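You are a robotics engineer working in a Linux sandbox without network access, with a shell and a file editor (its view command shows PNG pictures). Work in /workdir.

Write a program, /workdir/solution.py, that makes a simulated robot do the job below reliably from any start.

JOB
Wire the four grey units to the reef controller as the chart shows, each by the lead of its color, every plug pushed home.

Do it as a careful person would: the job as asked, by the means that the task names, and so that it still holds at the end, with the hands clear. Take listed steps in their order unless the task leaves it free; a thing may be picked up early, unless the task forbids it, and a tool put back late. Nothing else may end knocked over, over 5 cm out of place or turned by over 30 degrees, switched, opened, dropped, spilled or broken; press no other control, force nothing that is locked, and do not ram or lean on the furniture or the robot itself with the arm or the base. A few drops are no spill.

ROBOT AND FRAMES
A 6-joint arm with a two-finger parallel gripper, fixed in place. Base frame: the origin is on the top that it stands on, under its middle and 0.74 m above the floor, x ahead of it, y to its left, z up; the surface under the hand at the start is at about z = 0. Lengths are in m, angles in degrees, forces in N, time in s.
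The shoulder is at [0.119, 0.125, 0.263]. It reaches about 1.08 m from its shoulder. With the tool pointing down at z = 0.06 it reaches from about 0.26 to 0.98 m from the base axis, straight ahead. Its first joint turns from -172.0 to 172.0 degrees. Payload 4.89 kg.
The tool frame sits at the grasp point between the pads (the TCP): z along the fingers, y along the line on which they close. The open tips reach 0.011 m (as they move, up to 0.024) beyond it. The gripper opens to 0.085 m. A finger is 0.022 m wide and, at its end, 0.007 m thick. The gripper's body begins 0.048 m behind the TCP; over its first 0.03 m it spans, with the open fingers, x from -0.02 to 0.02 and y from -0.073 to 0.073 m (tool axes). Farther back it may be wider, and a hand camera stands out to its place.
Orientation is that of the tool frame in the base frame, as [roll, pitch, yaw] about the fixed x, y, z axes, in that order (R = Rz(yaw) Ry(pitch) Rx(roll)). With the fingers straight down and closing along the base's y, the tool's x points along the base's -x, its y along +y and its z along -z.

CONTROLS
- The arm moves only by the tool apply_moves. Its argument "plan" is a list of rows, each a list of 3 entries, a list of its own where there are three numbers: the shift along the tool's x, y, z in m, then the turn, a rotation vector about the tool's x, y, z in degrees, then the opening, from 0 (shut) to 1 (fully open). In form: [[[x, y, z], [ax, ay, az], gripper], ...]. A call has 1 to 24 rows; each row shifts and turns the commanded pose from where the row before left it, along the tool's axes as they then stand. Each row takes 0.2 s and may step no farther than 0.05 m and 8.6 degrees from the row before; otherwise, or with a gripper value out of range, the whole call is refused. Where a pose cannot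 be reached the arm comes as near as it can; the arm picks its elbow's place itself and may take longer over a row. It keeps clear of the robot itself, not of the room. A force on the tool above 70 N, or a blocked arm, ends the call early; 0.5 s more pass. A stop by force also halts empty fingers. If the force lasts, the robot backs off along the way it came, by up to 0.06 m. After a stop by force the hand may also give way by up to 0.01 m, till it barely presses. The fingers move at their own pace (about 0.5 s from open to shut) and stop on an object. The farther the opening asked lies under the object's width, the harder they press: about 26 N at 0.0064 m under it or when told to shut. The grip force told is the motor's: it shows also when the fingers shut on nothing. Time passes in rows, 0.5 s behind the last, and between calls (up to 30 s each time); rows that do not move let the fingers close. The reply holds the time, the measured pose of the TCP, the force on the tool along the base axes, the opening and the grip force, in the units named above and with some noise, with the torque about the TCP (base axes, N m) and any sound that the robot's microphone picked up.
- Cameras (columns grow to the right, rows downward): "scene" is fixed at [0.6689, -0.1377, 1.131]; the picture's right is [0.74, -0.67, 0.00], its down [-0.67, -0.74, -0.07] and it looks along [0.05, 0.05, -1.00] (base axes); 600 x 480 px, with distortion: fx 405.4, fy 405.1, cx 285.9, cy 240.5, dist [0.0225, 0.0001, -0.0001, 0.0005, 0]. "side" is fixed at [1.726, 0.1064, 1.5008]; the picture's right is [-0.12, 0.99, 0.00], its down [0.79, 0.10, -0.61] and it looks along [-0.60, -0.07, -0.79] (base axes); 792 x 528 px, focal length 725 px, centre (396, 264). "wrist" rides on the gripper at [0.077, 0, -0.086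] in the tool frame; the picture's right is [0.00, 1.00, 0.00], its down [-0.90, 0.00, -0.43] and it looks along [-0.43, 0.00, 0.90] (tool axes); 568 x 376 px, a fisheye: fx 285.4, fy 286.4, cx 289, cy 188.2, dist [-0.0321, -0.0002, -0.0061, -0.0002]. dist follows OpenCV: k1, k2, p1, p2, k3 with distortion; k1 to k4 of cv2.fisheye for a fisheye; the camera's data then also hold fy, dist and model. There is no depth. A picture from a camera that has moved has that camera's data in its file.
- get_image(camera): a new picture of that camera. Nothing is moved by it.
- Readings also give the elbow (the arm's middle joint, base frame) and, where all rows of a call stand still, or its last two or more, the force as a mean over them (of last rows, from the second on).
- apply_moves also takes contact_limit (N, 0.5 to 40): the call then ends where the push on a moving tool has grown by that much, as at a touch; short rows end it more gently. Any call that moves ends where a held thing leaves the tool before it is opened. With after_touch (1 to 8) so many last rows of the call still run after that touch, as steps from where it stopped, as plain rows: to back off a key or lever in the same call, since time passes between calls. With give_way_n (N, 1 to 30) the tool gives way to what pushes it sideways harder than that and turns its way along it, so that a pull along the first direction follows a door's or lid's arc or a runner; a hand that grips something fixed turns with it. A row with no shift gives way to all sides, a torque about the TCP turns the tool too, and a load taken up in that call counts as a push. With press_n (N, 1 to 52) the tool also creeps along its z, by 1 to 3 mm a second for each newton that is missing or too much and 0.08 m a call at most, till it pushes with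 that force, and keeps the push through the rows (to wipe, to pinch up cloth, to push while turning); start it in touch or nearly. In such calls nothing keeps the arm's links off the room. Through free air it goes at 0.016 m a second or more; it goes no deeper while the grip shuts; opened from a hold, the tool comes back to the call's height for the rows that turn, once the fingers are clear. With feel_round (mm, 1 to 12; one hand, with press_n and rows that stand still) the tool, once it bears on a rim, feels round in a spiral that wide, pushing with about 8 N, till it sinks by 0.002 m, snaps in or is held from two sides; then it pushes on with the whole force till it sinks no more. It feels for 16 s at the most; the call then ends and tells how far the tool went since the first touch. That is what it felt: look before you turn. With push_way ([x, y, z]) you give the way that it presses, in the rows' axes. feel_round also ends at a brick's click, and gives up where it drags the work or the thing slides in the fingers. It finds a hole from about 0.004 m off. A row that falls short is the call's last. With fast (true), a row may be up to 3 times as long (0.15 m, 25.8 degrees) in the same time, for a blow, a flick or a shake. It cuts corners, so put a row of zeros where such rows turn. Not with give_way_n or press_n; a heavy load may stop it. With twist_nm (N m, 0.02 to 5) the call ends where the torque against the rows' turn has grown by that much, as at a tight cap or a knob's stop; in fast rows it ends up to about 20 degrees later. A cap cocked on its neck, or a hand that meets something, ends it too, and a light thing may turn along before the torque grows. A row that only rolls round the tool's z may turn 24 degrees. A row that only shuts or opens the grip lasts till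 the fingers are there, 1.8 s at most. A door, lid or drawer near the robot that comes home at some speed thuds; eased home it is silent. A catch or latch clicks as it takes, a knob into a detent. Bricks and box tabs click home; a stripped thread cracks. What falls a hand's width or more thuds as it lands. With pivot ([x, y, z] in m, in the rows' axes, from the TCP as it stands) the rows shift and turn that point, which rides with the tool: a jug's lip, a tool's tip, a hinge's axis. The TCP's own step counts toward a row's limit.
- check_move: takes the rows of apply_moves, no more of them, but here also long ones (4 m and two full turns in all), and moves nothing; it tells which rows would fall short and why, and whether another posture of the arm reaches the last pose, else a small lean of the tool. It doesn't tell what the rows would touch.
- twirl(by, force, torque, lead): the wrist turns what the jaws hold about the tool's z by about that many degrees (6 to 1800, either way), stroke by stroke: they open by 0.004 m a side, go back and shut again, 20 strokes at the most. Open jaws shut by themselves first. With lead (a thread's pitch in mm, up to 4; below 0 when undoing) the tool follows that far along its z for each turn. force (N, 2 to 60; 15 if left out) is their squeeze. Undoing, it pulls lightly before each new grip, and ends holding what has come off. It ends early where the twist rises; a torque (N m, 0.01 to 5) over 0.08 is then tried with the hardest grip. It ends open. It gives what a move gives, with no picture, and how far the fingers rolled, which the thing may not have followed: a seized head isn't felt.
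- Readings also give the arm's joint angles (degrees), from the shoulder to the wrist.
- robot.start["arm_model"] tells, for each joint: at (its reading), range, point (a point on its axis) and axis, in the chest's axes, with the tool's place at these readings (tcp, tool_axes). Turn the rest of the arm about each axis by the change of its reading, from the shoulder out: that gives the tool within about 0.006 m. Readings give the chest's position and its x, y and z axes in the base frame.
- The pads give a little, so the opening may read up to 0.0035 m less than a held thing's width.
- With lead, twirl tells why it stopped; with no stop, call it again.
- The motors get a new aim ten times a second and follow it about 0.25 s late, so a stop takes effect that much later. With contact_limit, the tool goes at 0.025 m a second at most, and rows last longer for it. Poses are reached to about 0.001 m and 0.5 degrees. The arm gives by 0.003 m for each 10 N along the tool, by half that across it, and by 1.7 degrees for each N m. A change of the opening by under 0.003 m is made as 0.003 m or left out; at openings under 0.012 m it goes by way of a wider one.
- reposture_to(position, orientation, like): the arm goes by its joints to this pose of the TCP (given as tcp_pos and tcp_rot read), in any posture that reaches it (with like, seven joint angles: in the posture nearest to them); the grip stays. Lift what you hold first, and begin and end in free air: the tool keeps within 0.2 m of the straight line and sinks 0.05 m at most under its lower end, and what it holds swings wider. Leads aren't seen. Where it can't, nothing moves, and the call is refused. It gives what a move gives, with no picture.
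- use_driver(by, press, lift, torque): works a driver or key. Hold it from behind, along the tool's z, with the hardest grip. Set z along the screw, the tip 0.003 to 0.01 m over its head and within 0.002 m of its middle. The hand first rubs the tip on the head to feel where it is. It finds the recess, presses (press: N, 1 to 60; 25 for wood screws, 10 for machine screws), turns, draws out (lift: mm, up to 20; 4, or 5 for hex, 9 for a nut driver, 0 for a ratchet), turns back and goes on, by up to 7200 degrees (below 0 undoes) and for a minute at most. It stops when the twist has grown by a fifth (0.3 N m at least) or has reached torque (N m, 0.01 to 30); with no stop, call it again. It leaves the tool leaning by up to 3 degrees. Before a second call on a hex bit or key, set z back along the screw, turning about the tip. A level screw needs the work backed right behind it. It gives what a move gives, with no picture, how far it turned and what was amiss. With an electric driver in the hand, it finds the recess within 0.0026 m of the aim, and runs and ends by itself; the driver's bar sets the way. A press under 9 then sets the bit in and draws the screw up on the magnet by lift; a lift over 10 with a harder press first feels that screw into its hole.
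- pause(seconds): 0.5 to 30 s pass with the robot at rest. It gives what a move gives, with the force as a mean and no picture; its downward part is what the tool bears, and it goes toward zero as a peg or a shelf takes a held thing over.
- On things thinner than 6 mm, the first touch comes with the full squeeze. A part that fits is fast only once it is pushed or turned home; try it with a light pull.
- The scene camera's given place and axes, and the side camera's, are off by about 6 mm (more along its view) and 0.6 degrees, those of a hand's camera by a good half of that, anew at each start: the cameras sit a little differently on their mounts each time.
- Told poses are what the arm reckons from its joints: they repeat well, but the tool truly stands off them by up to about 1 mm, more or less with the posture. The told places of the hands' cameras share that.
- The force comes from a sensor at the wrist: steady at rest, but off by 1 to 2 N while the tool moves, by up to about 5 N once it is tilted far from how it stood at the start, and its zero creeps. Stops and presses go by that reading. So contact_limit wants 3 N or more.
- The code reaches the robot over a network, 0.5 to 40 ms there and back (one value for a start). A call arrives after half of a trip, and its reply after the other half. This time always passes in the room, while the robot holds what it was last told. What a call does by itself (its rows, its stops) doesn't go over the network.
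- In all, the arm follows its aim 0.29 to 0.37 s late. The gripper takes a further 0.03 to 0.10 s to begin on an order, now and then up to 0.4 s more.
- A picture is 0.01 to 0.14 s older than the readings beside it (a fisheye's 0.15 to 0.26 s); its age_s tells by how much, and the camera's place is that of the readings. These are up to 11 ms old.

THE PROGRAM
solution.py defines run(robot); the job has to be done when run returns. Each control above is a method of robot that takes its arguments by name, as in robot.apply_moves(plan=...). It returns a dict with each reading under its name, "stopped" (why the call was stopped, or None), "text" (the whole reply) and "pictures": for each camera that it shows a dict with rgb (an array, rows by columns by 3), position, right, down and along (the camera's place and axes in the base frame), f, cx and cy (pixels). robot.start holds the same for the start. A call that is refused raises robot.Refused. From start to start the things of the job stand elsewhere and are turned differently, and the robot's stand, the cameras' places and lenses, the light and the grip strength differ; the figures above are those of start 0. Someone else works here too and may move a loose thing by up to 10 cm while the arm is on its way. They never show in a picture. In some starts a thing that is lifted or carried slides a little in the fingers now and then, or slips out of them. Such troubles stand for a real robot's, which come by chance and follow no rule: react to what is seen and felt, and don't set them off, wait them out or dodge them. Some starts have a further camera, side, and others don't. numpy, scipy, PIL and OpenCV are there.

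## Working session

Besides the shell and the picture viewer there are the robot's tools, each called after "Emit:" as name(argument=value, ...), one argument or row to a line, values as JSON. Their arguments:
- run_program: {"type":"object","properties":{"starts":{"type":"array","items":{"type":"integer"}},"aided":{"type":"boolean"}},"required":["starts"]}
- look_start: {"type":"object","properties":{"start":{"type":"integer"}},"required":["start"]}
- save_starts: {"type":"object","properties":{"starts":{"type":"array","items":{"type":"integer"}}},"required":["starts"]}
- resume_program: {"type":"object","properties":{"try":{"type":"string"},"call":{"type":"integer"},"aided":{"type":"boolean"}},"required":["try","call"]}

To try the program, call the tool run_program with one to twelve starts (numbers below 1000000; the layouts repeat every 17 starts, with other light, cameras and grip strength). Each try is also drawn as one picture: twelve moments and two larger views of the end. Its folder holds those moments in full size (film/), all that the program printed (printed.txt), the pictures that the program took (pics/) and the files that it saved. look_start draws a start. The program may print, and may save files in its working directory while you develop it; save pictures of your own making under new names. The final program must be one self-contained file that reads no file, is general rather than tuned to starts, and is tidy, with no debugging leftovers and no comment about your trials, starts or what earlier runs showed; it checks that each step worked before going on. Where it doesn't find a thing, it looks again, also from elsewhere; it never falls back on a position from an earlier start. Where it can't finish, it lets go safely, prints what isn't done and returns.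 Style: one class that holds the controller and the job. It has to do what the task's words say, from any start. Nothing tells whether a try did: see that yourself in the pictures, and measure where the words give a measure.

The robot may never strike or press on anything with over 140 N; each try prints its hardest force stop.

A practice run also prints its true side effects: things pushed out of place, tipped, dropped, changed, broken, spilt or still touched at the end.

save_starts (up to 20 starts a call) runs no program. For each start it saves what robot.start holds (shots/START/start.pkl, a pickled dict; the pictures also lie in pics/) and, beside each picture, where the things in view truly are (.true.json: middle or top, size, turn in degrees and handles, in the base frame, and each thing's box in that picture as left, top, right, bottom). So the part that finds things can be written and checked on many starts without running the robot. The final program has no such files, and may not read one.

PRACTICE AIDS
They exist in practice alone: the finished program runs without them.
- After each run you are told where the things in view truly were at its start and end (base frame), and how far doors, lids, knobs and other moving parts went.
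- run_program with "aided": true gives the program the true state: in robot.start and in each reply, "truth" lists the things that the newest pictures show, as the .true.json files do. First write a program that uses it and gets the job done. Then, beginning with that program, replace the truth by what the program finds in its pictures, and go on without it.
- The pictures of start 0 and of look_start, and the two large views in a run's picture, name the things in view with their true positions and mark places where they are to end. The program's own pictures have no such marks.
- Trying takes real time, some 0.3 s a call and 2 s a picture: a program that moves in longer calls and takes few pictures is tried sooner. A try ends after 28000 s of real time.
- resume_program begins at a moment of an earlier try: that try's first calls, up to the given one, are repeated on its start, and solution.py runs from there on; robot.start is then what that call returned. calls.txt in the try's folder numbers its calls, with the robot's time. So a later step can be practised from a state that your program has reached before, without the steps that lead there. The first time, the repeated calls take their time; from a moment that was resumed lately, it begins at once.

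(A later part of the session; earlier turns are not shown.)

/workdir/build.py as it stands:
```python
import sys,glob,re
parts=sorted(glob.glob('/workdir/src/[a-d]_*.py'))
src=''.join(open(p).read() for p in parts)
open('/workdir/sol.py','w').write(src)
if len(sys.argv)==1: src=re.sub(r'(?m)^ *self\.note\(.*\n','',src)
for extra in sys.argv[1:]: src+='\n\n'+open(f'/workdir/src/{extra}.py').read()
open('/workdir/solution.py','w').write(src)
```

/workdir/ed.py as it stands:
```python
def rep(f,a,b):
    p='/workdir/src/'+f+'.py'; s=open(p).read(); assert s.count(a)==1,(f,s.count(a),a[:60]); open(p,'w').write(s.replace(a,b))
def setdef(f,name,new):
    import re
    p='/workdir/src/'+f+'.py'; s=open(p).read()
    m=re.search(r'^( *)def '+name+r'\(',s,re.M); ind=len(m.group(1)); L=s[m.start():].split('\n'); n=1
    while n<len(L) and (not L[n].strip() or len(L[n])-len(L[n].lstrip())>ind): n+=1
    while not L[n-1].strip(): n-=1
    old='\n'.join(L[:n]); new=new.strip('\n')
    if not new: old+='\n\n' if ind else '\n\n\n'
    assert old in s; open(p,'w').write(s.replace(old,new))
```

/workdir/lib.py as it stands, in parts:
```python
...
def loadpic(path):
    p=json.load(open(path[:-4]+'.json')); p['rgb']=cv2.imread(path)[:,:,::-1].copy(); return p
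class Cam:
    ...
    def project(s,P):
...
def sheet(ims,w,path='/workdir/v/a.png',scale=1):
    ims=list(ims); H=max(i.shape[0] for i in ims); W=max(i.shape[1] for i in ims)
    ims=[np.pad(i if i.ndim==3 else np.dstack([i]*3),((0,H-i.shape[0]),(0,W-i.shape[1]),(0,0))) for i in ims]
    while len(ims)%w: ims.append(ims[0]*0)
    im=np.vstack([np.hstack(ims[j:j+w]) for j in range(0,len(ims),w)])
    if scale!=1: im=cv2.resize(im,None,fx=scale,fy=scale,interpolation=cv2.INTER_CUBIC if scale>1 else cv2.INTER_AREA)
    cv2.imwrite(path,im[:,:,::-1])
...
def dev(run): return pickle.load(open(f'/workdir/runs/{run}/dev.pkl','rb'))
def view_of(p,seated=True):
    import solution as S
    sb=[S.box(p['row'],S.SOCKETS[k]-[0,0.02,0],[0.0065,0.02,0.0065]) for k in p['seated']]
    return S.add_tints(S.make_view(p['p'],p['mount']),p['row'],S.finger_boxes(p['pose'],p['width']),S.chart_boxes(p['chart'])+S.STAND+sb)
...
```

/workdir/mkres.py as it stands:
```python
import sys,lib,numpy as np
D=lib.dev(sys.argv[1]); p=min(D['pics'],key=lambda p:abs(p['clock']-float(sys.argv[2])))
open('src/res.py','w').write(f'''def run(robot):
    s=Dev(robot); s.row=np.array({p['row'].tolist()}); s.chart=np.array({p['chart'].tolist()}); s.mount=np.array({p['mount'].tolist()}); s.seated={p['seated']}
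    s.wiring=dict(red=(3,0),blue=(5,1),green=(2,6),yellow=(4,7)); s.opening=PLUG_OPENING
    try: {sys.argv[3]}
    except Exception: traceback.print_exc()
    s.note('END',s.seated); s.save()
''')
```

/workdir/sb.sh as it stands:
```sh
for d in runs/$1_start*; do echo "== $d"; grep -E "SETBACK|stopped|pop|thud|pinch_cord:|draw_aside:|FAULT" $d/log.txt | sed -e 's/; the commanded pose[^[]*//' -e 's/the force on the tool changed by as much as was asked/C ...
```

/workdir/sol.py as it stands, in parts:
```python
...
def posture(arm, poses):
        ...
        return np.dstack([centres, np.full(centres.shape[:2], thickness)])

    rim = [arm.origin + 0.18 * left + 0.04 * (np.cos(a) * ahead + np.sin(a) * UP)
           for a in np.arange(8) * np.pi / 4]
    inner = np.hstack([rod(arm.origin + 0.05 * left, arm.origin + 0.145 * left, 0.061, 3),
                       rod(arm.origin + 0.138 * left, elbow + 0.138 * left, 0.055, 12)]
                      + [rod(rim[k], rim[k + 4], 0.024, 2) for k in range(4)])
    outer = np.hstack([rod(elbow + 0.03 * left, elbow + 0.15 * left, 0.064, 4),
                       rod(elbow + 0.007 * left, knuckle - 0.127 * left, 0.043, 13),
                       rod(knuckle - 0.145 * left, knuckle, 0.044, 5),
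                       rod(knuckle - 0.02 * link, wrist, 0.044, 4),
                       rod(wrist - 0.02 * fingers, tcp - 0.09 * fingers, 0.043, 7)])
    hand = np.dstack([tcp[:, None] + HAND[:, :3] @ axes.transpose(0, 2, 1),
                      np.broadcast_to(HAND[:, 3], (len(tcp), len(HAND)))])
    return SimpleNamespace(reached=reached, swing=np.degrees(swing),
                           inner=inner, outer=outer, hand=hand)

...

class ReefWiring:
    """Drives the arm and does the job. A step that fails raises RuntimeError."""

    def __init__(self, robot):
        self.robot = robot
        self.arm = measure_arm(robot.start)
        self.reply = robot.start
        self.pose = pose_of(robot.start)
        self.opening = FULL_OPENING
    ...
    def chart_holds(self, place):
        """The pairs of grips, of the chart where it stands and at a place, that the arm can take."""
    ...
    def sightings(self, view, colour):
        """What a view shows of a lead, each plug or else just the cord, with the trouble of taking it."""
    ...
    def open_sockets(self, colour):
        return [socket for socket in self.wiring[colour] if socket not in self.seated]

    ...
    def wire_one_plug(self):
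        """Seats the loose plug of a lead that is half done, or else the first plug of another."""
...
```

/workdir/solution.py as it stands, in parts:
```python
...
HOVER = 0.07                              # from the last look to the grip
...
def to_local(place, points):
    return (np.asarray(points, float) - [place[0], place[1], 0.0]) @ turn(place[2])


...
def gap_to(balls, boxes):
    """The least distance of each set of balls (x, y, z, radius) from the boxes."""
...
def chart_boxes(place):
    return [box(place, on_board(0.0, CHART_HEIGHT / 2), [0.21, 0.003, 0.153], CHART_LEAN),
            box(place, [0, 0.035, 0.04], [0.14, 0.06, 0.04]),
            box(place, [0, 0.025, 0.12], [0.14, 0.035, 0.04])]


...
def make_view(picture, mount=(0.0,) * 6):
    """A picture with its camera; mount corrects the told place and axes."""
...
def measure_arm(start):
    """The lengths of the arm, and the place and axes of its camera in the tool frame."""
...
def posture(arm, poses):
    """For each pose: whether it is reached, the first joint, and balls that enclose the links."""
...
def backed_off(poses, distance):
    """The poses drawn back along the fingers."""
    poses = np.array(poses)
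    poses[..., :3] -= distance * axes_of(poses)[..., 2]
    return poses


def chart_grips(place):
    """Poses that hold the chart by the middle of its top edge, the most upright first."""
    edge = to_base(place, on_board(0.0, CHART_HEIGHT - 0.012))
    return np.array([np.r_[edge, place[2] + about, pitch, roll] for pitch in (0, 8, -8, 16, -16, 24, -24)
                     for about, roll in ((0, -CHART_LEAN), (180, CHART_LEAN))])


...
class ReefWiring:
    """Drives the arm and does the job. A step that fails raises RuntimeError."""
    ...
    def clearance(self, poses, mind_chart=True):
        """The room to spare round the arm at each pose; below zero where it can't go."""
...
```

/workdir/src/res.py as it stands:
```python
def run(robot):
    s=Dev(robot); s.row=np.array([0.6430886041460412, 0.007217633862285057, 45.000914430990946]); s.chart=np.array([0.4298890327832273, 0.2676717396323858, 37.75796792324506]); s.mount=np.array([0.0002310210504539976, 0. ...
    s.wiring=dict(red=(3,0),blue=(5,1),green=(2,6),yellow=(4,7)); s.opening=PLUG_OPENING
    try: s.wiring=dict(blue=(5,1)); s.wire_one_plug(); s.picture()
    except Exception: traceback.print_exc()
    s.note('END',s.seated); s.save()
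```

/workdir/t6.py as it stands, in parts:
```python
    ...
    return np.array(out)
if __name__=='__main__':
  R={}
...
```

Emit:
run_program(
  starts=[1003,20418,3334,45019,102345,6128,810,555555,91236,70021,777001,56784],
)

```text
start 1003: the program ran to its end; ended at 597 s after 352 calls; force stops 0; side effects: none; picture: runs/021_start1003/film.png
truly, at the start (base frame, m): red control lead middle [0.419, -0.316, 0.003]; red plug middle [0.283, -0.267, 0.007], turned 41.0 degrees; red plug middle [0.388, -0.174, 0.007], turned 41.0 degrees; blue control lead middle [0.875, 0.282, 0.003]; blue plug middle [0.783, 0.347, 0.007], turned 41.0 degrees; blue plug middle [0.823, 0.383, 0.007], turned 41.0 degrees; green control lead middle [0.348, -0.186, 0.003]; green plug middle [0.28, -0.098, 0.007], turned 24.0 degrees; green plug middle [0.33, -0.076, 0.007], turned 24.0 degrees; yellow control lead middle [0.984, 0.238, 0.003]; yellow plug middle [0.842, 0.247, 0.007], turned 57.0 degrees; yellow plug middle [0.918, 0.365, 0.007], turned 57.0 degrees; wiring chart middle [0.407, 0.236, 0.133], turned 38.0 degrees
truly, at the end (base frame, m): red control lead middle [0.647, -0.178, 0.023]; red plug middle [0.638, -0.017, 0.042], turned 45.0 degrees; red plug middle [0.498, -0.156, 0.042], turned -135.0 degrees; blue control lead middle [0.693, -0.096, 0.019]; blue plug middle [0.555, -0.099, 0.042], turned 45.0 degrees; blue plug middle [0.696, 0.043, 0.042], turned 45.0 degrees; green control lead middle [0.746, -0.037, 0.028]; green plug middle [0.751, 0.095, 0.042], turned 51.0 degrees; green plug middle [0.61, -0.048, 0.042], turned 46.0 degrees; yellow control lead middle [0.812, -0.009, 0.016]; yellow plug middle [0.668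, 0.012, 0.042], turned 45.0 degrees; yellow plug middle [0.808, 0.151, 0.042], turned 45.0 degrees; wiring chart middle [0.411, 0.241, 0.133], turned 38.0 degrees

start 20418: the program ran to its end; ended at 659 s after 371 calls; force stops 0; side effects: none; picture: runs/021_start20418/film.png
truly, at the start (base frame, m): red control lead middle [0.261, -0.325, 0.004]; red plug middle [0.134, -0.256, 0.007], turned 31.0 degrees; red plug middle [0.253, -0.183, 0.007], turned 31.0 degrees; blue control lead middle [0.739, 0.281, 0.003]; blue plug middle [0.648, 0.349, 0.007], turned 39.0 degrees; blue plug middle [0.69, 0.384, 0.007], turned 39.0 degrees; green control lead middle [0.363, -0.341, 0.003]; green plug middle [0.26, -0.301, 0.007], turned 55.0 degrees; green plug middle [0.291, -0.257, 0.007], turned 55.0 degrees; yellow control lead middle [0.827, 0.168, 0.003]; yellow plug middle [0.706, 0.244, 0.007], turned 28.0 degrees; yellow plug middle [0.829, 0.311, 0.007], turned 28.0 degrees
truly, at the end (base frame, m): red control lead middle [0.584, -0.237, 0.017]; red plug middle [0.428, -0.227, 0.042], turned 45.0 degrees; red plug middle [0.566, -0.087, 0.042], turned 45.0 degrees; blue control lead middle [0.623, -0.168, 0.021]; blue plug middle [0.485, -0.171, 0.042], turned 45.0 degrees; blue plug middle [0.626, -0.028, 0.042], turned 45.0 degrees; green control lead middle [0.676, -0.115, 0.026]; green plug middle [0.538, -0.118, 0.042], turned 45.0 degrees; green plug middle [0.681, 0.024, 0.042], turned 45.0 degrees; yellow control lead middle [0.757, -0.066, 0.018]; yellow plug middle [0.738, 0.079, 0.042], turned -135.0 degrees; yellow plug middle [0.598, -0.059, 0.042], turned 45.0 degrees; wiring chart middle [0.346, 0.088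, 0.133], turned 43.0 degrees

start 3334: the program ran to its end; ended at 607 s after 353 calls; force stops 0; side effects: none; picture: runs/021_start3334/film.png
truly, at the start (base frame, m): red control lead middle [0.29, -0.246, 0.005]; red plug middle [0.185, -0.134, 0.007], turned 8.0 degrees; red plug middle [0.324, -0.115, 0.007], turned 8.0 degrees; blue control lead middle [0.802, 0.252, 0.003]; blue plug middle [0.702, 0.306, 0.007], turned 48.0 degrees; blue plug middle [0.738, 0.346, 0.007], turned 48.0 degrees; green control lead middle [0.3, -0.278, 0.003]; green plug middle [0.202, -0.227, 0.007], turned 48.0 degrees; green plug middle [0.238, -0.186, 0.007], turned 48.0 degrees; yellow control lead middle [0.839, 0.208, 0.003]; yellow plug middle [0.699, 0.237, 0.007], turned 49.0 degrees; yellow plug middle [0.791, 0.343, 0.007], turned 49.0 degrees; wiring chart middle [0.39, 0.209, 0.133], turned 28.0 degrees
truly, at the end (base frame, m): red control lead middle [0.594, -0.23, 0.018]; red plug middle [0.428, -0.227, 0.042], turned 45.0 degrees; red plug middle [0.567, -0.088, 0.042], turned 45.0 degrees; blue control lead middle [0.623, -0.167, 0.02]; blue plug middle [0.484, -0.17, 0.042], turned 45.0 degrees; blue plug middle [0.626, -0.028, 0.042], turned 45.0 degrees; green control lead middle [0.676, -0.114, 0.023]; green plug middle [0.539, -0.118, 0.042], turned 46.0 degrees; green plug middle [0.68, 0.024, 0.042], turned 45.0 degrees; yellow control lead middle [0.747, -0.076, 0.017]; yellow plug middle [0.598, -0.059, 0.042], turned 45.0 degrees; yellow plug middle [0.737, 0.08, 0.042], turned 45.0 degrees; wiring chart middle [0.395, 0.219, 0.133], turned 28.0 degrees

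start 45019: the program ran to its end; ended at 593 s after 348 calls; force stops 0; side effects: none; picture: runs/021_start45019/film.png
truly, at the start (base frame, m): red control lead middle [0.328, -0.302, 0.003]; red plug middle [0.183, -0.281, 0.007], turned 52.0 degrees; red plug middle [0.27, -0.171, 0.007], turned 53.0 degrees; blue control lead middle [0.883, 0.214, 0.005]; blue plug middle [0.764, 0.225, 0.007], turned 76.0 degrees; blue plug middle [0.792, 0.268, 0.007], turned 80.0 degrees; green control lead middle [0.287, -0.199, 0.004]; green plug middle [0.191, -0.148, 0.007], turned 49.0 degrees; green plug middle [0.222, -0.109, 0.007], turned 47.0 degrees; yellow control lead middle [0.804, 0.247, 0.003]; yellow plug middle [0.662, 0.261, 0.007], turned 55.0 degrees; yellow plug middle [0.742, 0.375, 0.007], turned 55.0 degrees; wiring chart middle [0.338, 0.28, 0.133], turned 62.0 degrees
truly, at the end (base frame, m): red control lead middle [0.541, -0.213, 0.021]; red plug middle [0.532, -0.052, 0.042], turned 45.0 degrees; red plug middle [0.392, -0.191, 0.042], turned -135.0 degrees; blue control lead middle [0.587, -0.132, 0.02]; blue plug middle [0.449, -0.135, 0.042], turned 45.0 degrees; blue plug middle [0.591, 0.007, 0.042], turned 45.0 degrees; green control lead middle [0.64, -0.079, 0.025]; green plug middle [0.503, -0.083, 0.042], turned -39.0 degrees; green plug middle [0.645, 0.059, 0.043], turned 45.0 degrees; yellow control lead middle [0.713, -0.04, 0.017]; yellow plug middle [0.563, -0.024, 0.042], turned 45.0 degrees; yellow plug middle [0.702, 0.115, 0.042], turned 45.0 degrees; wiring chart middle [0.343, 0.284, 0.133], turned 62.0 degrees

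start 102345: the program ran to its end; ended at 592 s after 347 calls; force stops 0; side effects: none; picture: runs/021_start102345/film.png
truly, at the start (base frame, m): red control lead middle [0.423, -0.249, 0.003]; red plug middle [0.278, -0.254, 0.007], turned 63.0 degrees; red plug middle [0.342, -0.129, 0.007], turned 63.0 degrees; blue control lead middle [0.836, 0.348, 0.003]; blue plug middle [0.722, 0.347, 0.007], turned 77.0 degrees; blue plug middle [0.735, 0.4, 0.007], turned 77.0 degrees; green control lead middle [0.316, -0.116, 0.003]; green plug middle [0.268, -0.066, 0.007], turned 75.0 degrees; green plug middle [0.282, -0.014, 0.007], turned 75.0 degrees; yellow control lead middle [0.93, 0.269, 0.003]; yellow plug middle [0.789, 0.29, 0.007], turned 52.0 degrees; yellow plug middle [0.875, 0.401, 0.007], turned 52.0 degrees; wiring chart middle [0.375, 0.256, 0.133], turned 40.0 degrees
truly, at the end (base frame, m): red control lead middle [0.655, -0.169, 0.017]; red plug middle [0.498, -0.156, 0.042], turned 45.0 degrees; red plug middle [0.637, -0.016, 0.042], turned 45.0 degrees; blue control lead middle [0.694, -0.095, 0.019]; blue plug middle [0.555, -0.099, 0.042], turned 45.0 degrees; blue plug middle [0.697, 0.042, 0.042], turned 45.0 degrees; green control lead middle [0.733, -0.05, 0.027]; green plug middle [0.61, -0.048, 0.042], turned 46.0 degrees; green plug middle [0.752, 0.093, 0.043], turned 45.0 degrees; yellow control lead middle [0.816, -0.007, 0.016]; yellow plug middle [0.668, 0.012, 0.042], turned 45.0 degrees; yellow plug middle [0.808, 0.151, 0.042], turned 45.0 degrees; wiring chart middle [0.38, 0.261, 0.133], turned 40.0 degrees

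start 6128: the program ran to its end; ended at 555 s after 335 calls; force stops 0; side effects: none; picture: runs/021_start6128/film.png
truly, at the start (base frame, m): red control lead middle [0.89, 0.508, 0.003]; red plug middle [0.967, 0.386, 0.007], turned -176.0 degrees; red plug middle [0.828, 0.377, 0.007], turned -176.0 degrees; blue control lead middle [0.131, 0.278, 0.003]; blue plug middle [0.218, 0.206, 0.007], turned -143.0 degrees; blue plug middle [0.175, 0.174, 0.007], turned -143.0 degrees; green control lead middle [0.844, 0.267, 0.003]; green plug middle [0.924, 0.191, 0.007], turned -148.0 degrees; green plug middle [0.879, 0.162, 0.007], turned -148.0 degrees; yellow control lead middle [0.146, 0.541, 0.003]; yellow plug middle [0.225, 0.421, 0.007], turned -176.0 degrees; yellow plug middle [0.085, 0.412, 0.007], turned -176.0 degrees
truly, at the end (base frame, m): red control lead middle [0.65, 0.581, 0.017]; red plug middle [0.758, 0.462, 0.042], turned 180.0 degrees; red plug middle [0.561, 0.462, 0.042], turned 180.0 degrees; blue control lead middle [0.577, 0.541, 0.022]; blue plug middle [0.478, 0.462, 0.042], turned 179.0 degrees; blue plug middle [0.678, 0.463, 0.042], turned -179.0 degrees; green control lead middle [0.503, 0.559, 0.021]; green plug middle [0.603, 0.465, 0.042], turned -179.0 degrees; green plug middle [0.402, 0.465, 0.042], turned 179.0 degrees; yellow control lead middle [0.419, 0.582, 0.016]; yellow plug middle [0.519, 0.464, 0.042], turned -180.0 degrees; yellow plug middle [0.322, 0.465, 0.042], turned 180.0 degrees
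Trying again: the fingers lean toward the housing, so the plug needs a new grip

start 810: the program ran to its end; ended at 606 s after 348 calls; force stops 0; side effects: none; picture: runs/021_start810/film.png
truly, at the start (base frame, m): red control lead middle [0.296, -0.32, 0.004]; red plug middle [0.153, -0.273, 0.007], turned 44.0 degrees; red plug middle [0.262, -0.187, 0.007], turned 48.0 degrees; blue control lead middle [0.736, 0.233, 0.005]; blue plug middle [0.646, 0.309, 0.007], turned 20.0 degrees; blue plug middle [0.697, 0.327, 0.007], turned 20.0 degrees; green control lead middle [0.31, -0.316, 0.004]; green plug middle [0.211, -0.271, 0.007], turned 52.0 degrees; green plug middle [0.242, -0.226, 0.007], turned 47.0 degrees; yellow control lead middle [0.839, 0.224, 0.003]; yellow plug middle [0.697, 0.243, 0.007], turned 53.0 degrees; yellow plug middle [0.781, 0.355, 0.007], turned 53.0 degrees; wiring chart middle [0.394, 0.19, 0.133], turned 58.0 degrees
truly, at the end (base frame, m): red control lead middle [0.585, -0.239, 0.017]; red plug middle [0.427, -0.226, 0.042], turned 45.0 degrees; red plug middle [0.567, -0.087, 0.042], turned 45.0 degrees; blue control lead middle [0.628, -0.156, 0.021]; blue plug middle [0.484, -0.17, 0.042], turned 45.0 degrees; blue plug middle [0.627, -0.029, 0.042], turned 44.0 degrees; green control lead middle [0.644, -0.047, 0.041]; green plug middle [0.539, -0.119, 0.042], turned -42.0 degrees; green plug middle [0.68, 0.024, 0.042], turned -135.0 degrees; yellow control lead middle [0.748, -0.077, 0.016]; yellow plug middle [0.599, -0.06, 0.041], turned 45.0 degrees; yellow plug middle [0.737, 0.08, 0.041], turned 45.0 degrees; wiring chart middle [0.394, 0.193, 0.133], turned 57.0 degrees

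start 555555: the program ran to its end; ended at 580 s after 350 calls; force stops 0; side effects: none; picture: runs/021_start555555/film.png
truly, at the start (base frame, m): red control lead middle [0.385, -0.149, 0.052]; red plug middle [0.269, -0.197, 0.007], turned 75.0 degrees; red plug middle [0.306, -0.062, 0.007], turned 75.0 degrees; blue control lead middle [0.93, 0.195, 0.003]; blue plug middle [0.817, 0.195, 0.007], turned 76.0 degrees; blue plug middle [0.83, 0.248, 0.007], turned 75.0 degrees; green control lead middle [0.346, -0.376, 0.003]; green plug middle [0.268, -0.298, 0.007], turned 31.0 degrees; green plug middle [0.314, -0.27, 0.007], turned 31.0 degrees; yellow control lead middle [0.852, 0.204, 0.004]; yellow plug middle [0.711, 0.231, 0.007], turned 50.0 degrees; yellow plug middle [0.801, 0.338, 0.007], turned 50.0 degrees; wiring chart middle [0.419, 0.22, 0.133], turned 49.0 degrees
truly, at the end (base frame, m): red control lead middle [0.576, -0.246, 0.024]; red plug middle [0.567, -0.088, 0.042], turned 45.0 degrees; red plug middle [0.427, -0.227, 0.042], turned -135.0 degrees; blue control lead middle [0.623, -0.167, 0.021]; blue plug middle [0.484, -0.17, 0.042], turned 45.0 degrees; blue plug middle [0.626, -0.028, 0.042], turned 45.0 degrees; green control lead middle [0.676, -0.114, 0.022]; green plug middle [0.539, -0.118, 0.042], turned 46.0 degrees; green plug middle [0.681, 0.024, 0.042], turned 45.0 degrees; yellow control lead middle [0.748, -0.076, 0.016]; yellow plug middle [0.738, 0.079, 0.042], turned 45.0 degrees; wiring chart middle [0.421, 0.222, 0.133], turned 49.0 degrees

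start 91236: the program ran to its end; ended at 585 s after 348 calls; force stops 0; side effects: none; picture: runs/021_start91236/film.png
truly, at the start (base frame, m): red control lead middle [0.287, -0.303, 0.003]; red plug middle [0.145, -0.273, 0.007], turned 49.0 degrees; red plug middle [0.236, -0.167, 0.007], turned 49.0 degrees; blue control lead middle [0.782, 0.17, 0.005]; blue plug middle [0.741, 0.275, 0.007], turned 9.0 degrees; blue plug middle [0.791, 0.282, 0.007], turned 10.0 degrees; green control lead middle [0.309, -0.107, 0.003]; green plug middle [0.2, -0.102, 0.007], turned 73.0 degrees; green plug middle [0.215, -0.051, 0.007], turned 73.0 degrees; yellow control lead middle [0.831, 0.239, 0.002]; yellow plug middle [0.688, 0.244, 0.007], turned 57.0 degrees; yellow plug middle [0.762, 0.364, 0.007], turned 58.0 degrees; wiring chart middle [0.345, 0.229, 0.133], turned 56.0 degrees
truly, at the end (base frame, m): red control lead middle [0.574, -0.249, 0.02]; red plug middle [0.567, -0.088, 0.042], turned 45.0 degrees; red plug middle [0.428, -0.227, 0.042], turned -135.0 degrees; blue control lead middle [0.622, -0.167, 0.02]; blue plug middle [0.484, -0.17, 0.042], turned 45.0 degrees; blue plug middle [0.626, -0.028, 0.042], turned 45.0 degrees; green control lead middle [0.676, -0.114, 0.023]; green plug middle [0.538, -0.118, 0.042], turned 45.0 degrees; green plug middle [0.681, 0.024, 0.042], turned 45.0 degrees; yellow control lead middle [0.748, -0.077, 0.017]; yellow plug middle [0.598, -0.06, 0.042], turned 45.0 degrees; yellow plug middle [0.738, 0.08, 0.042], turned 45.0 degrees; wiring chart middle [0.343, 0.238, 0.133], turned 57.0 degrees

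start 70021: the program ran to its end; ended at 501 s after 312 calls; force stops 0; side effects: none; picture: runs/021_start70021/film.png
truly, at the start (base frame, m): red control lead middle [0.402, -0.287, 0.003]; red plug middle [0.269, -0.23, 0.007], turned 38.0 degrees; red plug middle [0.38, -0.144, 0.007], turned 38.0 degrees; blue control lead middle [0.865, 0.408, 0.005]; blue plug middle [0.76, 0.403, 0.007], turned 75.0 degrees; blue plug middle [0.751, 0.432, 0.007], turned 89.0 degrees; green control lead middle [0.256, -0.142, 0.003]; green plug middle [0.177, -0.064, 0.007], turned 31.0 degrees; green plug middle [0.223, -0.036, 0.007], turned 31.0 degrees; yellow control lead middle [0.798, 0.382, 0.003]; yellow plug middle [0.667, 0.441, 0.007], turned 35.0 degrees; yellow plug middle [0.781, 0.523, 0.007], turned 40.0 degrees; wiring chart middle [0.395, 0.309, 0.133], turned 65.0 degrees
truly, at the end (base frame, m): red control lead middle [0.584, -0.099, 0.018]; red plug middle [0.427, -0.085, 0.042], turned 45.0 degrees; red plug middle [0.567, 0.053, 0.042], turned 45.0 degrees; blue control lead middle [0.622, -0.026, 0.019]; blue plug middle [0.484, -0.029, 0.042], turned 45.0 degrees; blue plug middle [0.626, 0.113, 0.042], turned 45.0 degrees; green control lead middle [0.676, 0.034, 0.033]; green plug middle [0.681, 0.164, 0.042], turned -4.0 degrees; green plug middle [0.539, 0.023, 0.042], turned 45.0 degrees; yellow control lead middle [0.754, 0.071, 0.019]; yellow plug middle [0.738, 0.221, 0.042], turned -135.0 degrees; yellow plug middle [0.598, 0.082, 0.042], turned 45.0 degrees; wiring chart middle [0.395, 0.309, 0.133], turned 65.0 degrees

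start 777001: the program ran to its end; ended at 594 s after 348 calls; force stops 0; side effects: none; picture: runs/021_start777001/film.png
truly, at the start (base frame, m): red control lead middle [0.389, -0.393, 0.003]; red plug middle [0.25, -0.35, 0.007], turned 45.0 degrees; red plug middle [0.352, -0.253, 0.007], turned 44.0 degrees; blue control lead middle [0.755, 0.323, 0.003]; blue plug middle [0.648, 0.359, 0.007], turned 58.0 degrees; blue plug middle [0.677, 0.405, 0.007], turned 58.0 degrees; green control lead middle [0.259, -0.368, 0.003]; green plug middle [0.22, -0.265, 0.007], turned 7.0 degrees; green plug middle [0.273, -0.258, 0.007], turned 7.0 degrees; yellow control lead middle [0.89, 0.148, 0.003]; yellow plug middle [0.753, 0.189, 0.007], turned 44.0 degrees; yellow plug middle [0.854, 0.286, 0.007], turned 44.0 degrees; wiring chart middle [0.368, 0.138, 0.133], turned 55.0 degrees
truly, at the end (base frame, m): red control lead middle [0.575, -0.248, 0.021]; red plug middle [0.566, -0.087, 0.042], turned 45.0 degrees; red plug middle [0.428, -0.227, 0.042], turned -135.0 degrees; blue control lead middle [0.623, -0.167, 0.02]; blue plug middle [0.485, -0.17, 0.042], turned 46.0 degrees; blue plug middle [0.627, -0.029, 0.042], turned 45.0 degrees; green control lead middle [0.678, -0.115, 0.028]; green plug middle [0.539, -0.119, 0.042], turned 45.0 degrees; green plug middle [0.681, 0.023, 0.042], turned 45.0 degrees; yellow control lead middle [0.757, -0.068, 0.02]; yellow plug middle [0.737, 0.08, 0.042], turned -135.0 degrees; yellow plug middle [0.599, -0.06, 0.042], turned 45.0 degrees; wiring chart middle [0.371, 0.145, 0.133], turned 55.0 degrees

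start 56784: the program ran to its end; ended at 524 s after 319 calls; force stops 0; side effects: none; picture: runs/021_start56784/film.png
truly, at the start (base frame, m): red control lead middle [0.424, -0.738, 0.003]; red plug middle [0.286, -0.783, 0.007], turned 79.0 degrees; red plug middle [0.312, -0.645, 0.007], turned 79.0 degrees; blue control lead middle [0.327, 0.018, 0.003]; blue plug middle [0.241, -0.056, 0.007], turned 117.0 degrees; blue plug middle [0.217, -0.008, 0.007], turned 117.0 degrees; green control lead middle [0.299, -0.663, 0.003]; green plug middle [0.211, -0.646, 0.007], turned 92.0 degrees; green plug middle [0.21, -0.592, 0.007], turned 92.0 degrees; yellow control lead middle [0.558, 0.091, 0.003]; yellow plug middle [0.472, -0.023, 0.007], turned 114.0 degrees; yellow plug middle [0.416, 0.105, 0.007], turned 114.0 degrees; wiring chart middle [0.206, -0.334, 0.133], turned 78.0 degrees
truly, at the end (base frame, m): red control lead middle [0.583, -0.457, 0.016]; red plug middle [0.462, -0.558, 0.042], turned 90.0 degrees; red plug middle [0.464, -0.361, 0.042], turned 90.0 degrees; blue control lead middle [0.559, -0.377, 0.022]; blue plug middle [0.463, -0.478, 0.042], turned 90.0 degrees; blue plug middle [0.463, -0.277, 0.042], turned 90.0 degrees; green control lead middle [0.554, -0.316, 0.023]; green plug middle [0.466, -0.403, 0.042], turned 91.0 degrees; green plug middle [0.466, -0.202, 0.042], turned 90.0 degrees; yellow control lead middle [0.582, -0.223, 0.016]; yellow plug middle [0.464, -0.319, 0.042], turned 90.0 degrees; yellow plug middle [0.464, -0.122, 0.042], turned 90.0 degrees; wiring chart middle [0.202, -0.335, 0.133], turned 77.0 degrees
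```

```bash
cd /workdir && bash sb.sh 021 130
```

```text
== runs/021_start1003
== runs/021_start102345
== runs/021_start20418
== runs/021_start3334
== runs/021_start45019
 456.3 apply: stopped in row 11: CONTACT[] [ 0.2181 -0.1683 0.0319 133.7857 16.6004 -0.3833] [0.5, -0.7, 1.5]
== runs/021_start555555
== runs/021_start56784
== runs/021_start6128
 432.5 wire_all: SETBACK the fingers lean toward the housing, so the plug needs a new grip
 438.5 apply: stopped in row 4: CONTACT[] [ 0.5606 0.5312 0.0329 -90.2857 -8.2 -0.099 ] [-1.9, 0.1, 2.7]
== runs/021_start70021
 82.5 apply: stopped in row 11: CONTACT[] [ 0.7591 0.4321 0.0319 179.3282 8.1 0.198 ] [-0.3, 0.1, 1.3]
== runs/021_start777001
== runs/021_start810
 465.6 apply: stopped in row 12: CONTACT[] [ 0.2075 -0.2739 0.032 157.5729 7.8 -0.1981] [0.3, -0.2, 1.0]
== runs/021_start91236
```

```bash
cd /workdir && python -c "
from solution import *
import lib
D=lib.dev('017_start21'); last=None
for p in D['pics']:
    for t in p['truth'] or []:
        if 'chart' in t['name']:
            k=(tuple(t['centre']),t['yaw'])
            if k!=last: print(p['clock'],p['tag'],k,p['chart'], 'prev seen',prev if last else None)
            last=k; prev=p['clock']
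print(D['start']['tcp_pos'],D['start']['joint angles'])
"; head -20 runs/017_start21/log.txt | cut -c1-140
```

```text
9.0 insist/prepare/find_bench ((0.206, -0.334, 0.133), 78.0) None prev seen None
445.3 wire_one_plug/plug_in/in_hand ((0.202, -0.334, 0.133), 77.0) [ 0.2035 -0.3355 78.1991] prev seen 412.8
[0.2691, -0.4955, 0.345] [-81.5, 5.6, 0.0, 99.0, 104.6, 90.0, -81.6]
   9.0 picture: pic 0 insist/prepare/find_bench
  13.0 picture: pic 1 insist/prepare/find_bench
  17.0 picture: pic 2 insist/prepare/find_bench
  17.0 find_bench: 0.8786 [ 0.4488 -0.3411 89.9181] 0.776 [ 0.2055 -0.3355 78.1991]
  36.7 picture: pic 3 insist/prepare/locate_sockets
  39.3 picture: pic 4 insist/prepare/locate_sockets
  41.9 picture: pic 5 insist/prepare/locate_sockets
  49.2 picture: pic 6 insist/prepare/locate_sockets
  52.0 picture: pic 7 insist/prepare/locate_sockets
  52.0 locate_sockets: [-4.9217  0.3774 -2.8125 -2.4222  1.8009 -0.0156] [ 0.45   -0.34   89.9969] 36 0.1987
  60.8 picture: pic 8 read_chart/look_at_chart
  60.8 look_at_chart: 0.7706 [ 0.2035 -0.3355 78.1991] [-0.002 -0.     0.   ]
  60.8 read_chart: ((0, 1, 2, 3), (0, 1, 2, 3), (1, 3, 0, 2)) [2.     0.8009 0.4848]
  68.8 picture: pic 9 choose_plug/choose_plug
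  68.8 sightings: blue [0.2855 0.2074 0.0067] 27 0.0 3.6778
  68.8 sightings: blue [0.3339 0.2318 0.0067] 26 0.0 2.593
  68.8 sightings: yellow [0.4455 0.0345 0.0067] 23 0.0 0.5354
  68.8 sightings: yellow [ 0.3169 -0.021   0.0066] 24 0.0 0.1452
  73.6 picture: pic 10 wire_one_plug/measure_plug
  76.0 picture: pic 11 wire_one_plug/measure_plug
```

View /workdir/runs/021_start555555/film.png

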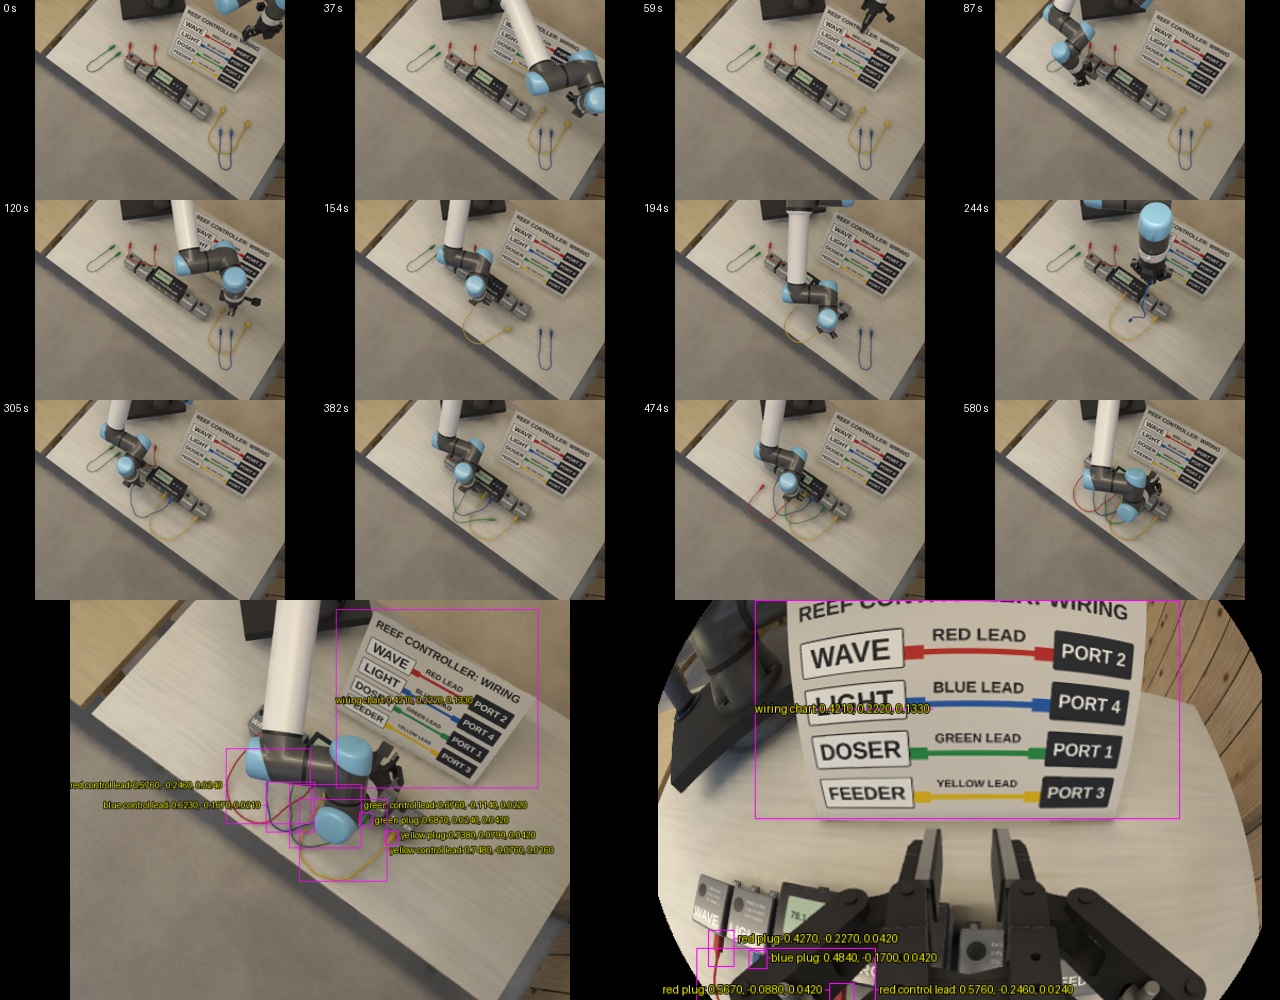

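```bash
cd /workdir && awk '$1>395 && $1<447' runs/017_start21/log.txt | cut -c1-150; ls runs/017_start21/film | head -30 | tr '\n' ' '; python -c "
from solution import *
import lib
D=lib.dev('017_start21'); arm=measure_arm(D['start'])
for p in D['pics']:
    if 400<p['clock']<450:
        st=posture(arm,p['pose']); print(p['clock'],p['pose'],st.swing,[gap_to(b,chart_boxes(p['chart'])) for b in (st.inner,st.outer,st.hand)])
        if 'measure' in p['tag']:
            st=posture(arm,backed_off(p['pose'],-HOVER)); print('   down',[gap_to(b,chart_boxes(p['chart'])) for b in (st.inner,st.outer,st.hand)])
"
```

```text
 395.6 push_home: 1.9 [ -1.4 -15.4  -0.8]
 398.2 apply: None ['heard: snap'] [   0.4695   -0.5582    0.0624 -179.9863    7.9       0.0991] [13.0, 0.0, 0.2]
 398.2 push_home: 0.2 [ -0.6 -14.2   0.3]
 406.2 picture: pic 37 choose_plug/choose_plug
 406.2 sightings: green [-0.3063  0.2389  0.0066] 2 0.0 1.5443
 406.2 sightings: green [-0.2523  0.2405  0.0066] 1 0.0 20.4
 410.3 picture: pic 38 wire_one_plug/measure_plug
 412.8 picture: pic 39 wire_one_plug/measure_plug
 412.8 measure_plug: green [-0.3055  0.2389  0.0061] [181.4474  -0.4482   0.    ] 0.9513 0.0
 420.8 pick: green [-6. 14. -6.] [ 0.3759  0.4166 -0.0329] [ 1.5619 -0.     23.4415] 0.0131 [-1.5  0.4  0. ]
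 420.8 wire_one_plug: landing 0.138 1.0
 445.3 picture: pic 40 wire_one_plug/plug_in/in_hand
 445.3 plug_in: inhand ('green', array([ 0.5, -0. ,  0.2]), 'tilt', np.float64(-3.0), 'w', 0.0131)
00_0s.png 01_39s.png 02_66s.png 03_86s.png 04_116s.png 05_150s.png 06_193s.png 07_243s.png 08_302s.png 09_353s.png 10_442s.png 11_541s.png 406.2 [   0.2305   -0.5919    0.2775 -110.       15.2       0.    ] [-83.8645] [array([0.0716]), array([0.1237]), array([0.0903])]
410.3 [   0.2669   -0.6858    0.1209 -178.3684   14.9056  -19.865 ] [-79.9648] [array([0.0304]), array([0.1312]), array([0.1216])]
   down [array([0.0276]), array([0.08]), array([0.0799])]
412.8 [  0.2345  -0.6573   0.0971 175.6211  14.087   -6.3061] [-82.0704] [array([0.0454]), array([0.071]), array([0.0747])]
   down [array([0.0348]), array([0.0163]), array([0.0443])]
445.3 [  0.4935  -0.4029   0.0644 179.6736  14.2002   0.2908] [-51.3774] [array([0.1137]), array([0.1871]), array([0.1857])]
```

```bash
cd /workdir && awk '$2>412 && $2<422' runs/017_start21/calls.txt | tr '\n' ';'; python mkres.py 017_start21 412.8 "probe(s)"; cat >> src/res.py <<'EOF'
def probe(s):
    def rep(tag):
        o=s.robot.get_image(camera='scene'); st=posture(s.arm,s.pose)
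        print(tag,[(t['centre'],t['yaw'],t.get('tilt')) for t in o['truth'] if 'chart' in t['name']],[round(float(gap_to(b,chart_boxes(s.chart))[0]),3) for b in (st.inner,st.outer,st.hand)],s.pose[:3].round(2))
    ap=s.apply
    def apply(plan,**g):
        r=ap(plan,**g); rep(s.reply['clock']); return r
    s.apply=apply; s.plug_in=lambda k:None; s.wiring=dict(green=(2,6)); s.last_seen['green']=(-0.25,0.24); s.wire_one_plug()
EOF
python build.py dev res; awk '$2>405 && $2<407' runs/017_start21/calls.txt
```

```text
257 412.8 s apply_moves;258 412.8 s get_image;259 413.5 s check_move;260 414.9 s apply_moves;261 416.4 s apply_moves;262 419.4 s apply_moves;263 420.8 s apply_moves;251 406.2 s apply_moves
252 406.2 s get_image
```

Emit:
resume_program(
  try="017_start21",
  call=252,
  aided=true,
)

```text
start 21: the program ran to its end; ended at 444 s after 34 calls; force stops 0; side effects: rc green a is still touched; picture: runs/022_start21/film.png
truly, at the start (base frame, m): red control lead middle [0.424, -0.738, 0.003]; red plug middle [0.286, -0.783, 0.007], turned 79.0 degrees; red plug middle [0.312, -0.645, 0.007], turned 79.0 degrees; blue control lead middle [0.327, 0.018, 0.003]; blue plug middle [0.241, -0.056, 0.007], turned 117.0 degrees; blue plug middle [0.217, -0.008, 0.007], turned 117.0 degrees; green control lead middle [0.299, -0.663, 0.003]; green plug middle [0.211, -0.646, 0.007], turned 92.0 degrees; green plug middle [0.21, -0.592, 0.007], turned 92.0 degrees; yellow control lead middle [0.558, 0.091, 0.003]; yellow plug middle [0.472, -0.023, 0.007], turned 114.0 degrees; yellow plug middle [0.416, 0.105, 0.007], turned 114.0 degrees; wiring chart middle [0.206, -0.334, 0.133], turned 78.0 degrees
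truly, at the end (base frame, m): red control lead middle [0.583, -0.455, 0.017]; red plug middle [0.462, -0.558, 0.042], turned 90.0 degrees; red plug middle [0.463, -0.361, 0.042], turned 90.0 degrees; blue control lead middle [0.558, -0.377, 0.021]; blue plug middle [0.462, -0.478, 0.042], turned 90.0 degrees; blue plug middle [0.462, -0.277, 0.042], turned 90.0 degrees; green control lead middle [0.595, -0.371, 0.027]; green plug middle [0.498, -0.402, 0.089], turned 90.0 degrees; green plug middle [0.547, -0.238, 0.008], turned 57.0 degrees; yellow control lead middle [0.586, -0.222, 0.016]; yellow plug middle [0.47, -0.319, 0.042], turned 90.0 degrees; yellow plug middle [0.465, -0.122, 0.042], turned 90.0 degrees; wiring chart middle [0.202, -0.335, 0.133], turned 77.0 degrees
409.5 [([0.206, -0.334, 0.133], 78.0, 0)] [0.083, 0.182, 0.139] [ 0.27 -0.59  0.3 ]
412.6 [([0.206, -0.334, 0.133], 78.0, 0)] [0.031, 0.131, 0.12] [ 0.27 -0.68  0.12]
415.1 [([0.206, -0.334, 0.133], 78.0, 0)] [0.046, 0.068, 0.073] [ 0.23 -0.66  0.1 ]
417.0 [([0.206, -0.334, 0.133], 78.0, 0)] [0.046, 0.07, 0.075] [ 0.23 -0.66  0.1 ]
418.6 [([0.206, -0.334, 0.133], 78.0, 0)] [0.04, 0.039, 0.056] [ 0.23 -0.65  0.06]
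421.9 [([0.202, -0.335, 0.133], 77.0, 0)] [0.035, 0.014, 0.044] [ 0.22 -0.65  0.03]
423.3 [([0.202, -0.335, 0.133], 77.0, 0)] [0.035, 0.014, 0.043] [ 0.22 -0.65  0.03]
425.3 [([0.202, -0.335, 0.133], 77.0, 0)] [0.046, 0.069, 0.074] [ 0.23 -0.66  0.1 ]
430.1 [] [0.065, 0.305, 0.314] [ 0.22 -0.63  0.57]
435.6 [] [0.123, 0.383, 0.398] [ 0.47 -0.22  0.57]
440.1 [([0.202, -0.335, 0.133], 77.0, 0)] [0.124, 0.29, 0.25] [ 0.48 -0.22  0.29]
444.4 [([0.202, -0.335, 0.133], 77.0, 0)] [0.114, 0.216, 0.215] [ 0.51 -0.4   0.11]
```

```bash
cd /workdir && python -c "
from solution import *
import lib
D=lib.dev('017_start21'); arm=measure_arm(D['start']); p=D['pics'][39]
st=posture(arm,backed_off(p['pose'],-HOVER))
g=gap_to(st.outer[0][:,None],chart_boxes(p['chart']))
for k in np.argsort(g)[:6]: print(k,g[k].round(3),st.outer[0][k],to_local(p['chart'],st.outer[0][k][:3]))
print(arm)
import glob
fs=sorted(glob.glob('runs/022_start21/pics/*scene.png')); print(len(fs))
v=make_view(lib.loadpic(fs[5])); im=cv2.resize(v.rgb,None,fx=3,fy=3,interpolation=cv2.INTER_CUBIC)
for b in st.outer[0][12:28]:
    c=(project(v,b[:3])+0.5)*3; cv2.circle(im,tuple(c.astype(int).tolist()),int(3*v.focal[0]*b[3]/((b[:3]-v.origin)@v.axes[:,2])),(255,0,0),1)
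c=(project(v,st.outer[0][19][:3])*3).astype(int); lib.sheet([im[max(c[1]-250,0):c[1]+250,max(c[0]-300,0):c[0]+300]],1)
"
```

```text
15 0.016 [ 0.1344 -0.5718  0.3009  0.043 ] [-0.2455  0.0193  0.3009]
14 0.02 [ 0.1316 -0.5483  0.3234  0.043 ] [-0.223   0.0268  0.3234]
17 0.025 [ 0.1193 -0.5975  0.2785  0.044 ] [-0.2737  0.0288  0.2785]
16 0.028 [ 0.1372 -0.5954  0.2785  0.043 ] [-0.268   0.0117  0.2785]
18 0.033 [ 0.1553 -0.5933  0.2785  0.044 ] [-0.2622 -0.0056  0.2785]
13 0.038 [ 0.1289 -0.5247  0.3458  0.043 ] [-0.2005  0.0343  0.3458]
namespace(origin=array([ 0.0602, -0.0001,  0.263 ]), upper=np.float64(0.42504940643560923), fore=np.float64(0.39203275373363944), offset=np.float64(0.13402538), link=np.float64(0.10006328999999997), hand=np.float64(0.24202532), roll_limit=172.0, eye=array([ 0.0755, -0.0003, -0.0858]), eye_axes=array([[-0.0003, -0.9032, -0.4293],
       [ 1.    , -0.0004,  0.0002],
       [-0.0003, -0.4293,  0.9032]]))
12
```

View /workdir/v/a.png

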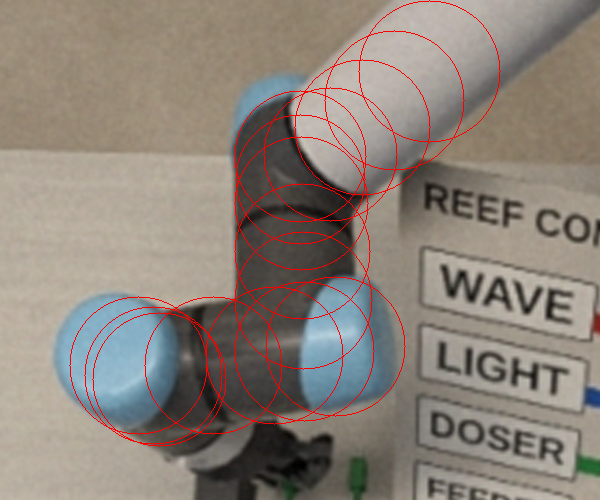

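```bash
cd /workdir && cat > t25.py <<'EOF'
import sys,glob,lib,numpy as np,importlib.util
from multiprocessing import Pool
src=open('sol.py').read()
def mod(s):
    d={'__name__':'m'}; exec(s,d); return d
def job(d):
    out=[]; D=lib.dev(d[5:])
    J=[]
    for s in (src,src.replace('knuckle - 0.127 * left, 0.043, 13','knuckle - 0.127 * left, 0.058, 13')):
        M=mod(s); R=type('R',(),dict(start=D['start'])); j=M['ReefWiring'](R); j.note=lambda *a:None; j.wiring=dict(red=(3,0),blue=(5,1),green=(2,6),yellow=(4,7)); J.append(j)
    for k,p in enumerate(D['pics'][:-1]):
        if 'choose' in p['tag'] and 'measure' in D['pics'][k+1]['tag'] and len(p['seated'])%2==0:
            v=lib.view_of(p); r=[]
            for j in J:
                j.row,j.chart,j.seated=p['row'],p['chart'],p['seated']
                r.append(min(s.trouble for c in j.wiring if j.open_sockets(c) for s in j.sightings(v,c)))
            if abs(r[0]-r[1])>0.01: out.append((round(p['clock']),*np.round(r,1).tolist()))
        if 'make_room/look_at_chart' in p['tag']:
            r=[]
            for j in J: j.row,j.chart=p['row'],p['chart']; r.append(len(j.chart_holds(D['pics'][k+1]['chart'])))
            out.append(('holds',r))
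    return d,out
for r in Pool(6).map(job,sorted(glob.glob('runs/021_*'))): print(*r)
EOF
time OMP_NUM_THREADS=1 python t25.py
```

```text
runs/021_start1003 [('holds', [8, 8])]
runs/021_start102345 [('holds', [9, 9]), (453, 1.3, 1.7)]
runs/021_start20418 [('holds', [4, 1]), ('holds', [4, 1])]
runs/021_start3334 [('holds', [10, 10]), (348, 0.7, 1.2)]
runs/021_start45019 [('holds', [4, 4]), (443, 0.7, 1.3)]
runs/021_start555555 [('holds', [7, 7])]
runs/021_start56784 [(418, 1.6, 1.9)]
runs/021_start6128 [(166, 1.4, 2.1), (291, 0.2, 0.7)]
runs/021_start70021 [(393, 3.0, 3.6)]
runs/021_start777001 [('holds', [3, 3])]
runs/021_start810 [('holds', [4, 4])]
runs/021_start91236 [('holds', [3, 3]), (441, 2.5, 2.6)]
real	0m30.143s
user	0m54.666s
sys	0m1.302s
```

```bash
cd /workdir && python - <<'EOF'
from ed import *
rep('b_arm','knuckle - 0.127 * left, 0.043, 13','knuckle - 0.127 * left, 0.056, 13')
EOF
python build.py dev full; grep -E "chart|find_bench:" runs/021_start20418/log.txt | grep -v picture | cut -c1-170; python -c "
from solution import *
import lib
D=lib.dev('021_start20418'); j=ReefWiring(type('R',(),dict(start=D['start'])))
k=[i for i,p in enumerate(D['pics']) if 'make_room/look' in p['tag']][0]; p=D['pics'][k]; j.row,j.chart=p['row'],p['chart']
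for end in (j.chart,D['pics'][k+1]['chart']):
    g=chart_grips(end)
    for r in (gap_to(posture(j.arm,g).outer,chart_boxes(end)),j.clearance(g,False),j.clearance(backed_off(g,HOVER),False)): print((r*1000).round().astype(int))
"
```

```text
  15.3 find_bench: 0.8805 [ 0.5715 -0.066  45.3129] 0.7914 [ 0.3467  0.0784 42.2414]
  44.2 look_at_chart: 0.7736 [ 0.3407  0.0844 42.4914] [-0.006  0.006  0.25 ]
  44.2 move_chart: [ 0.3407  0.0844 42.4914] [ 0.4673  0.2124 42.4914]
  60.7 find_bench: 0.8472 [ 0.5708 -0.0663 45.2136] 0.7926 [ 0.3424  0.0805 42.4277]
  88.9 look_at_chart: 0.7575 [ 0.3394  0.0835 42.4277] [-0.003  0.003  0.   ]
  88.9 move_chart: [ 0.3394  0.0835 42.4277] [ 0.4733  0.1901 52.4277]
  95.1 move_chart: [  0.3073   0.1186   0.2524 222.4277  -8.      30.    ] [  0.4357   0.2191   0.2524 232.4277  -8.      30.    ]
 119.2 look_at_chart: 0.7639 [ 0.4702  0.1957 52.8192] [0.003 0.011 0.5  ]
 157.0 look_at_chart: 0.7587 [ 0.4732  0.1937 52.0692] [ 0.003 -0.002 -0.75 ]
 157.0 read_chart: ((0, 1, 2, 3), (0, 1, 2, 3), (1, 3, 0, 2)) [2.     0.7449 0.4299]
 627.2 look_at_chart: 0.7685 [ 0.4732  0.1937 52.3192] [0.   0.   0.25]
 627.2 move_chart: [ 0.4732  0.1937 52.3192] [ 0.344   0.0874 42.77  ]
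 633.1 move_chart: [  0.4357   0.2228   0.2524  52.3192   8.     -30.    ] [  0.3118   0.1222   0.2524  42.77     8.     -30.    ]
 659.4 look_at_chart: 0.7263 [ 0.3426  0.0881 42.6522] [-0.007 -0.005  0.   ]
[32 32 31 31 31 31 29 29 29 29 24 24 24 24]
[   22    22    16    15    15    16    -3    24    24    -3 -1000    47 -1000 -1000]
[   -4    -4     8   -10   -10     8    31     7 -1000    10 -1000    44 -1000 -1000]
[32 32 31 31 31 31 29 29 29 29 24 24 24 24]
[   16    16    18    10    10    18    -3    20    20    -3 -1000    44 -1000 -1000]
[  -11   -11     0   -16   -16     0    22     5 -1000     5 -1000    43 -1000 -1000]
```

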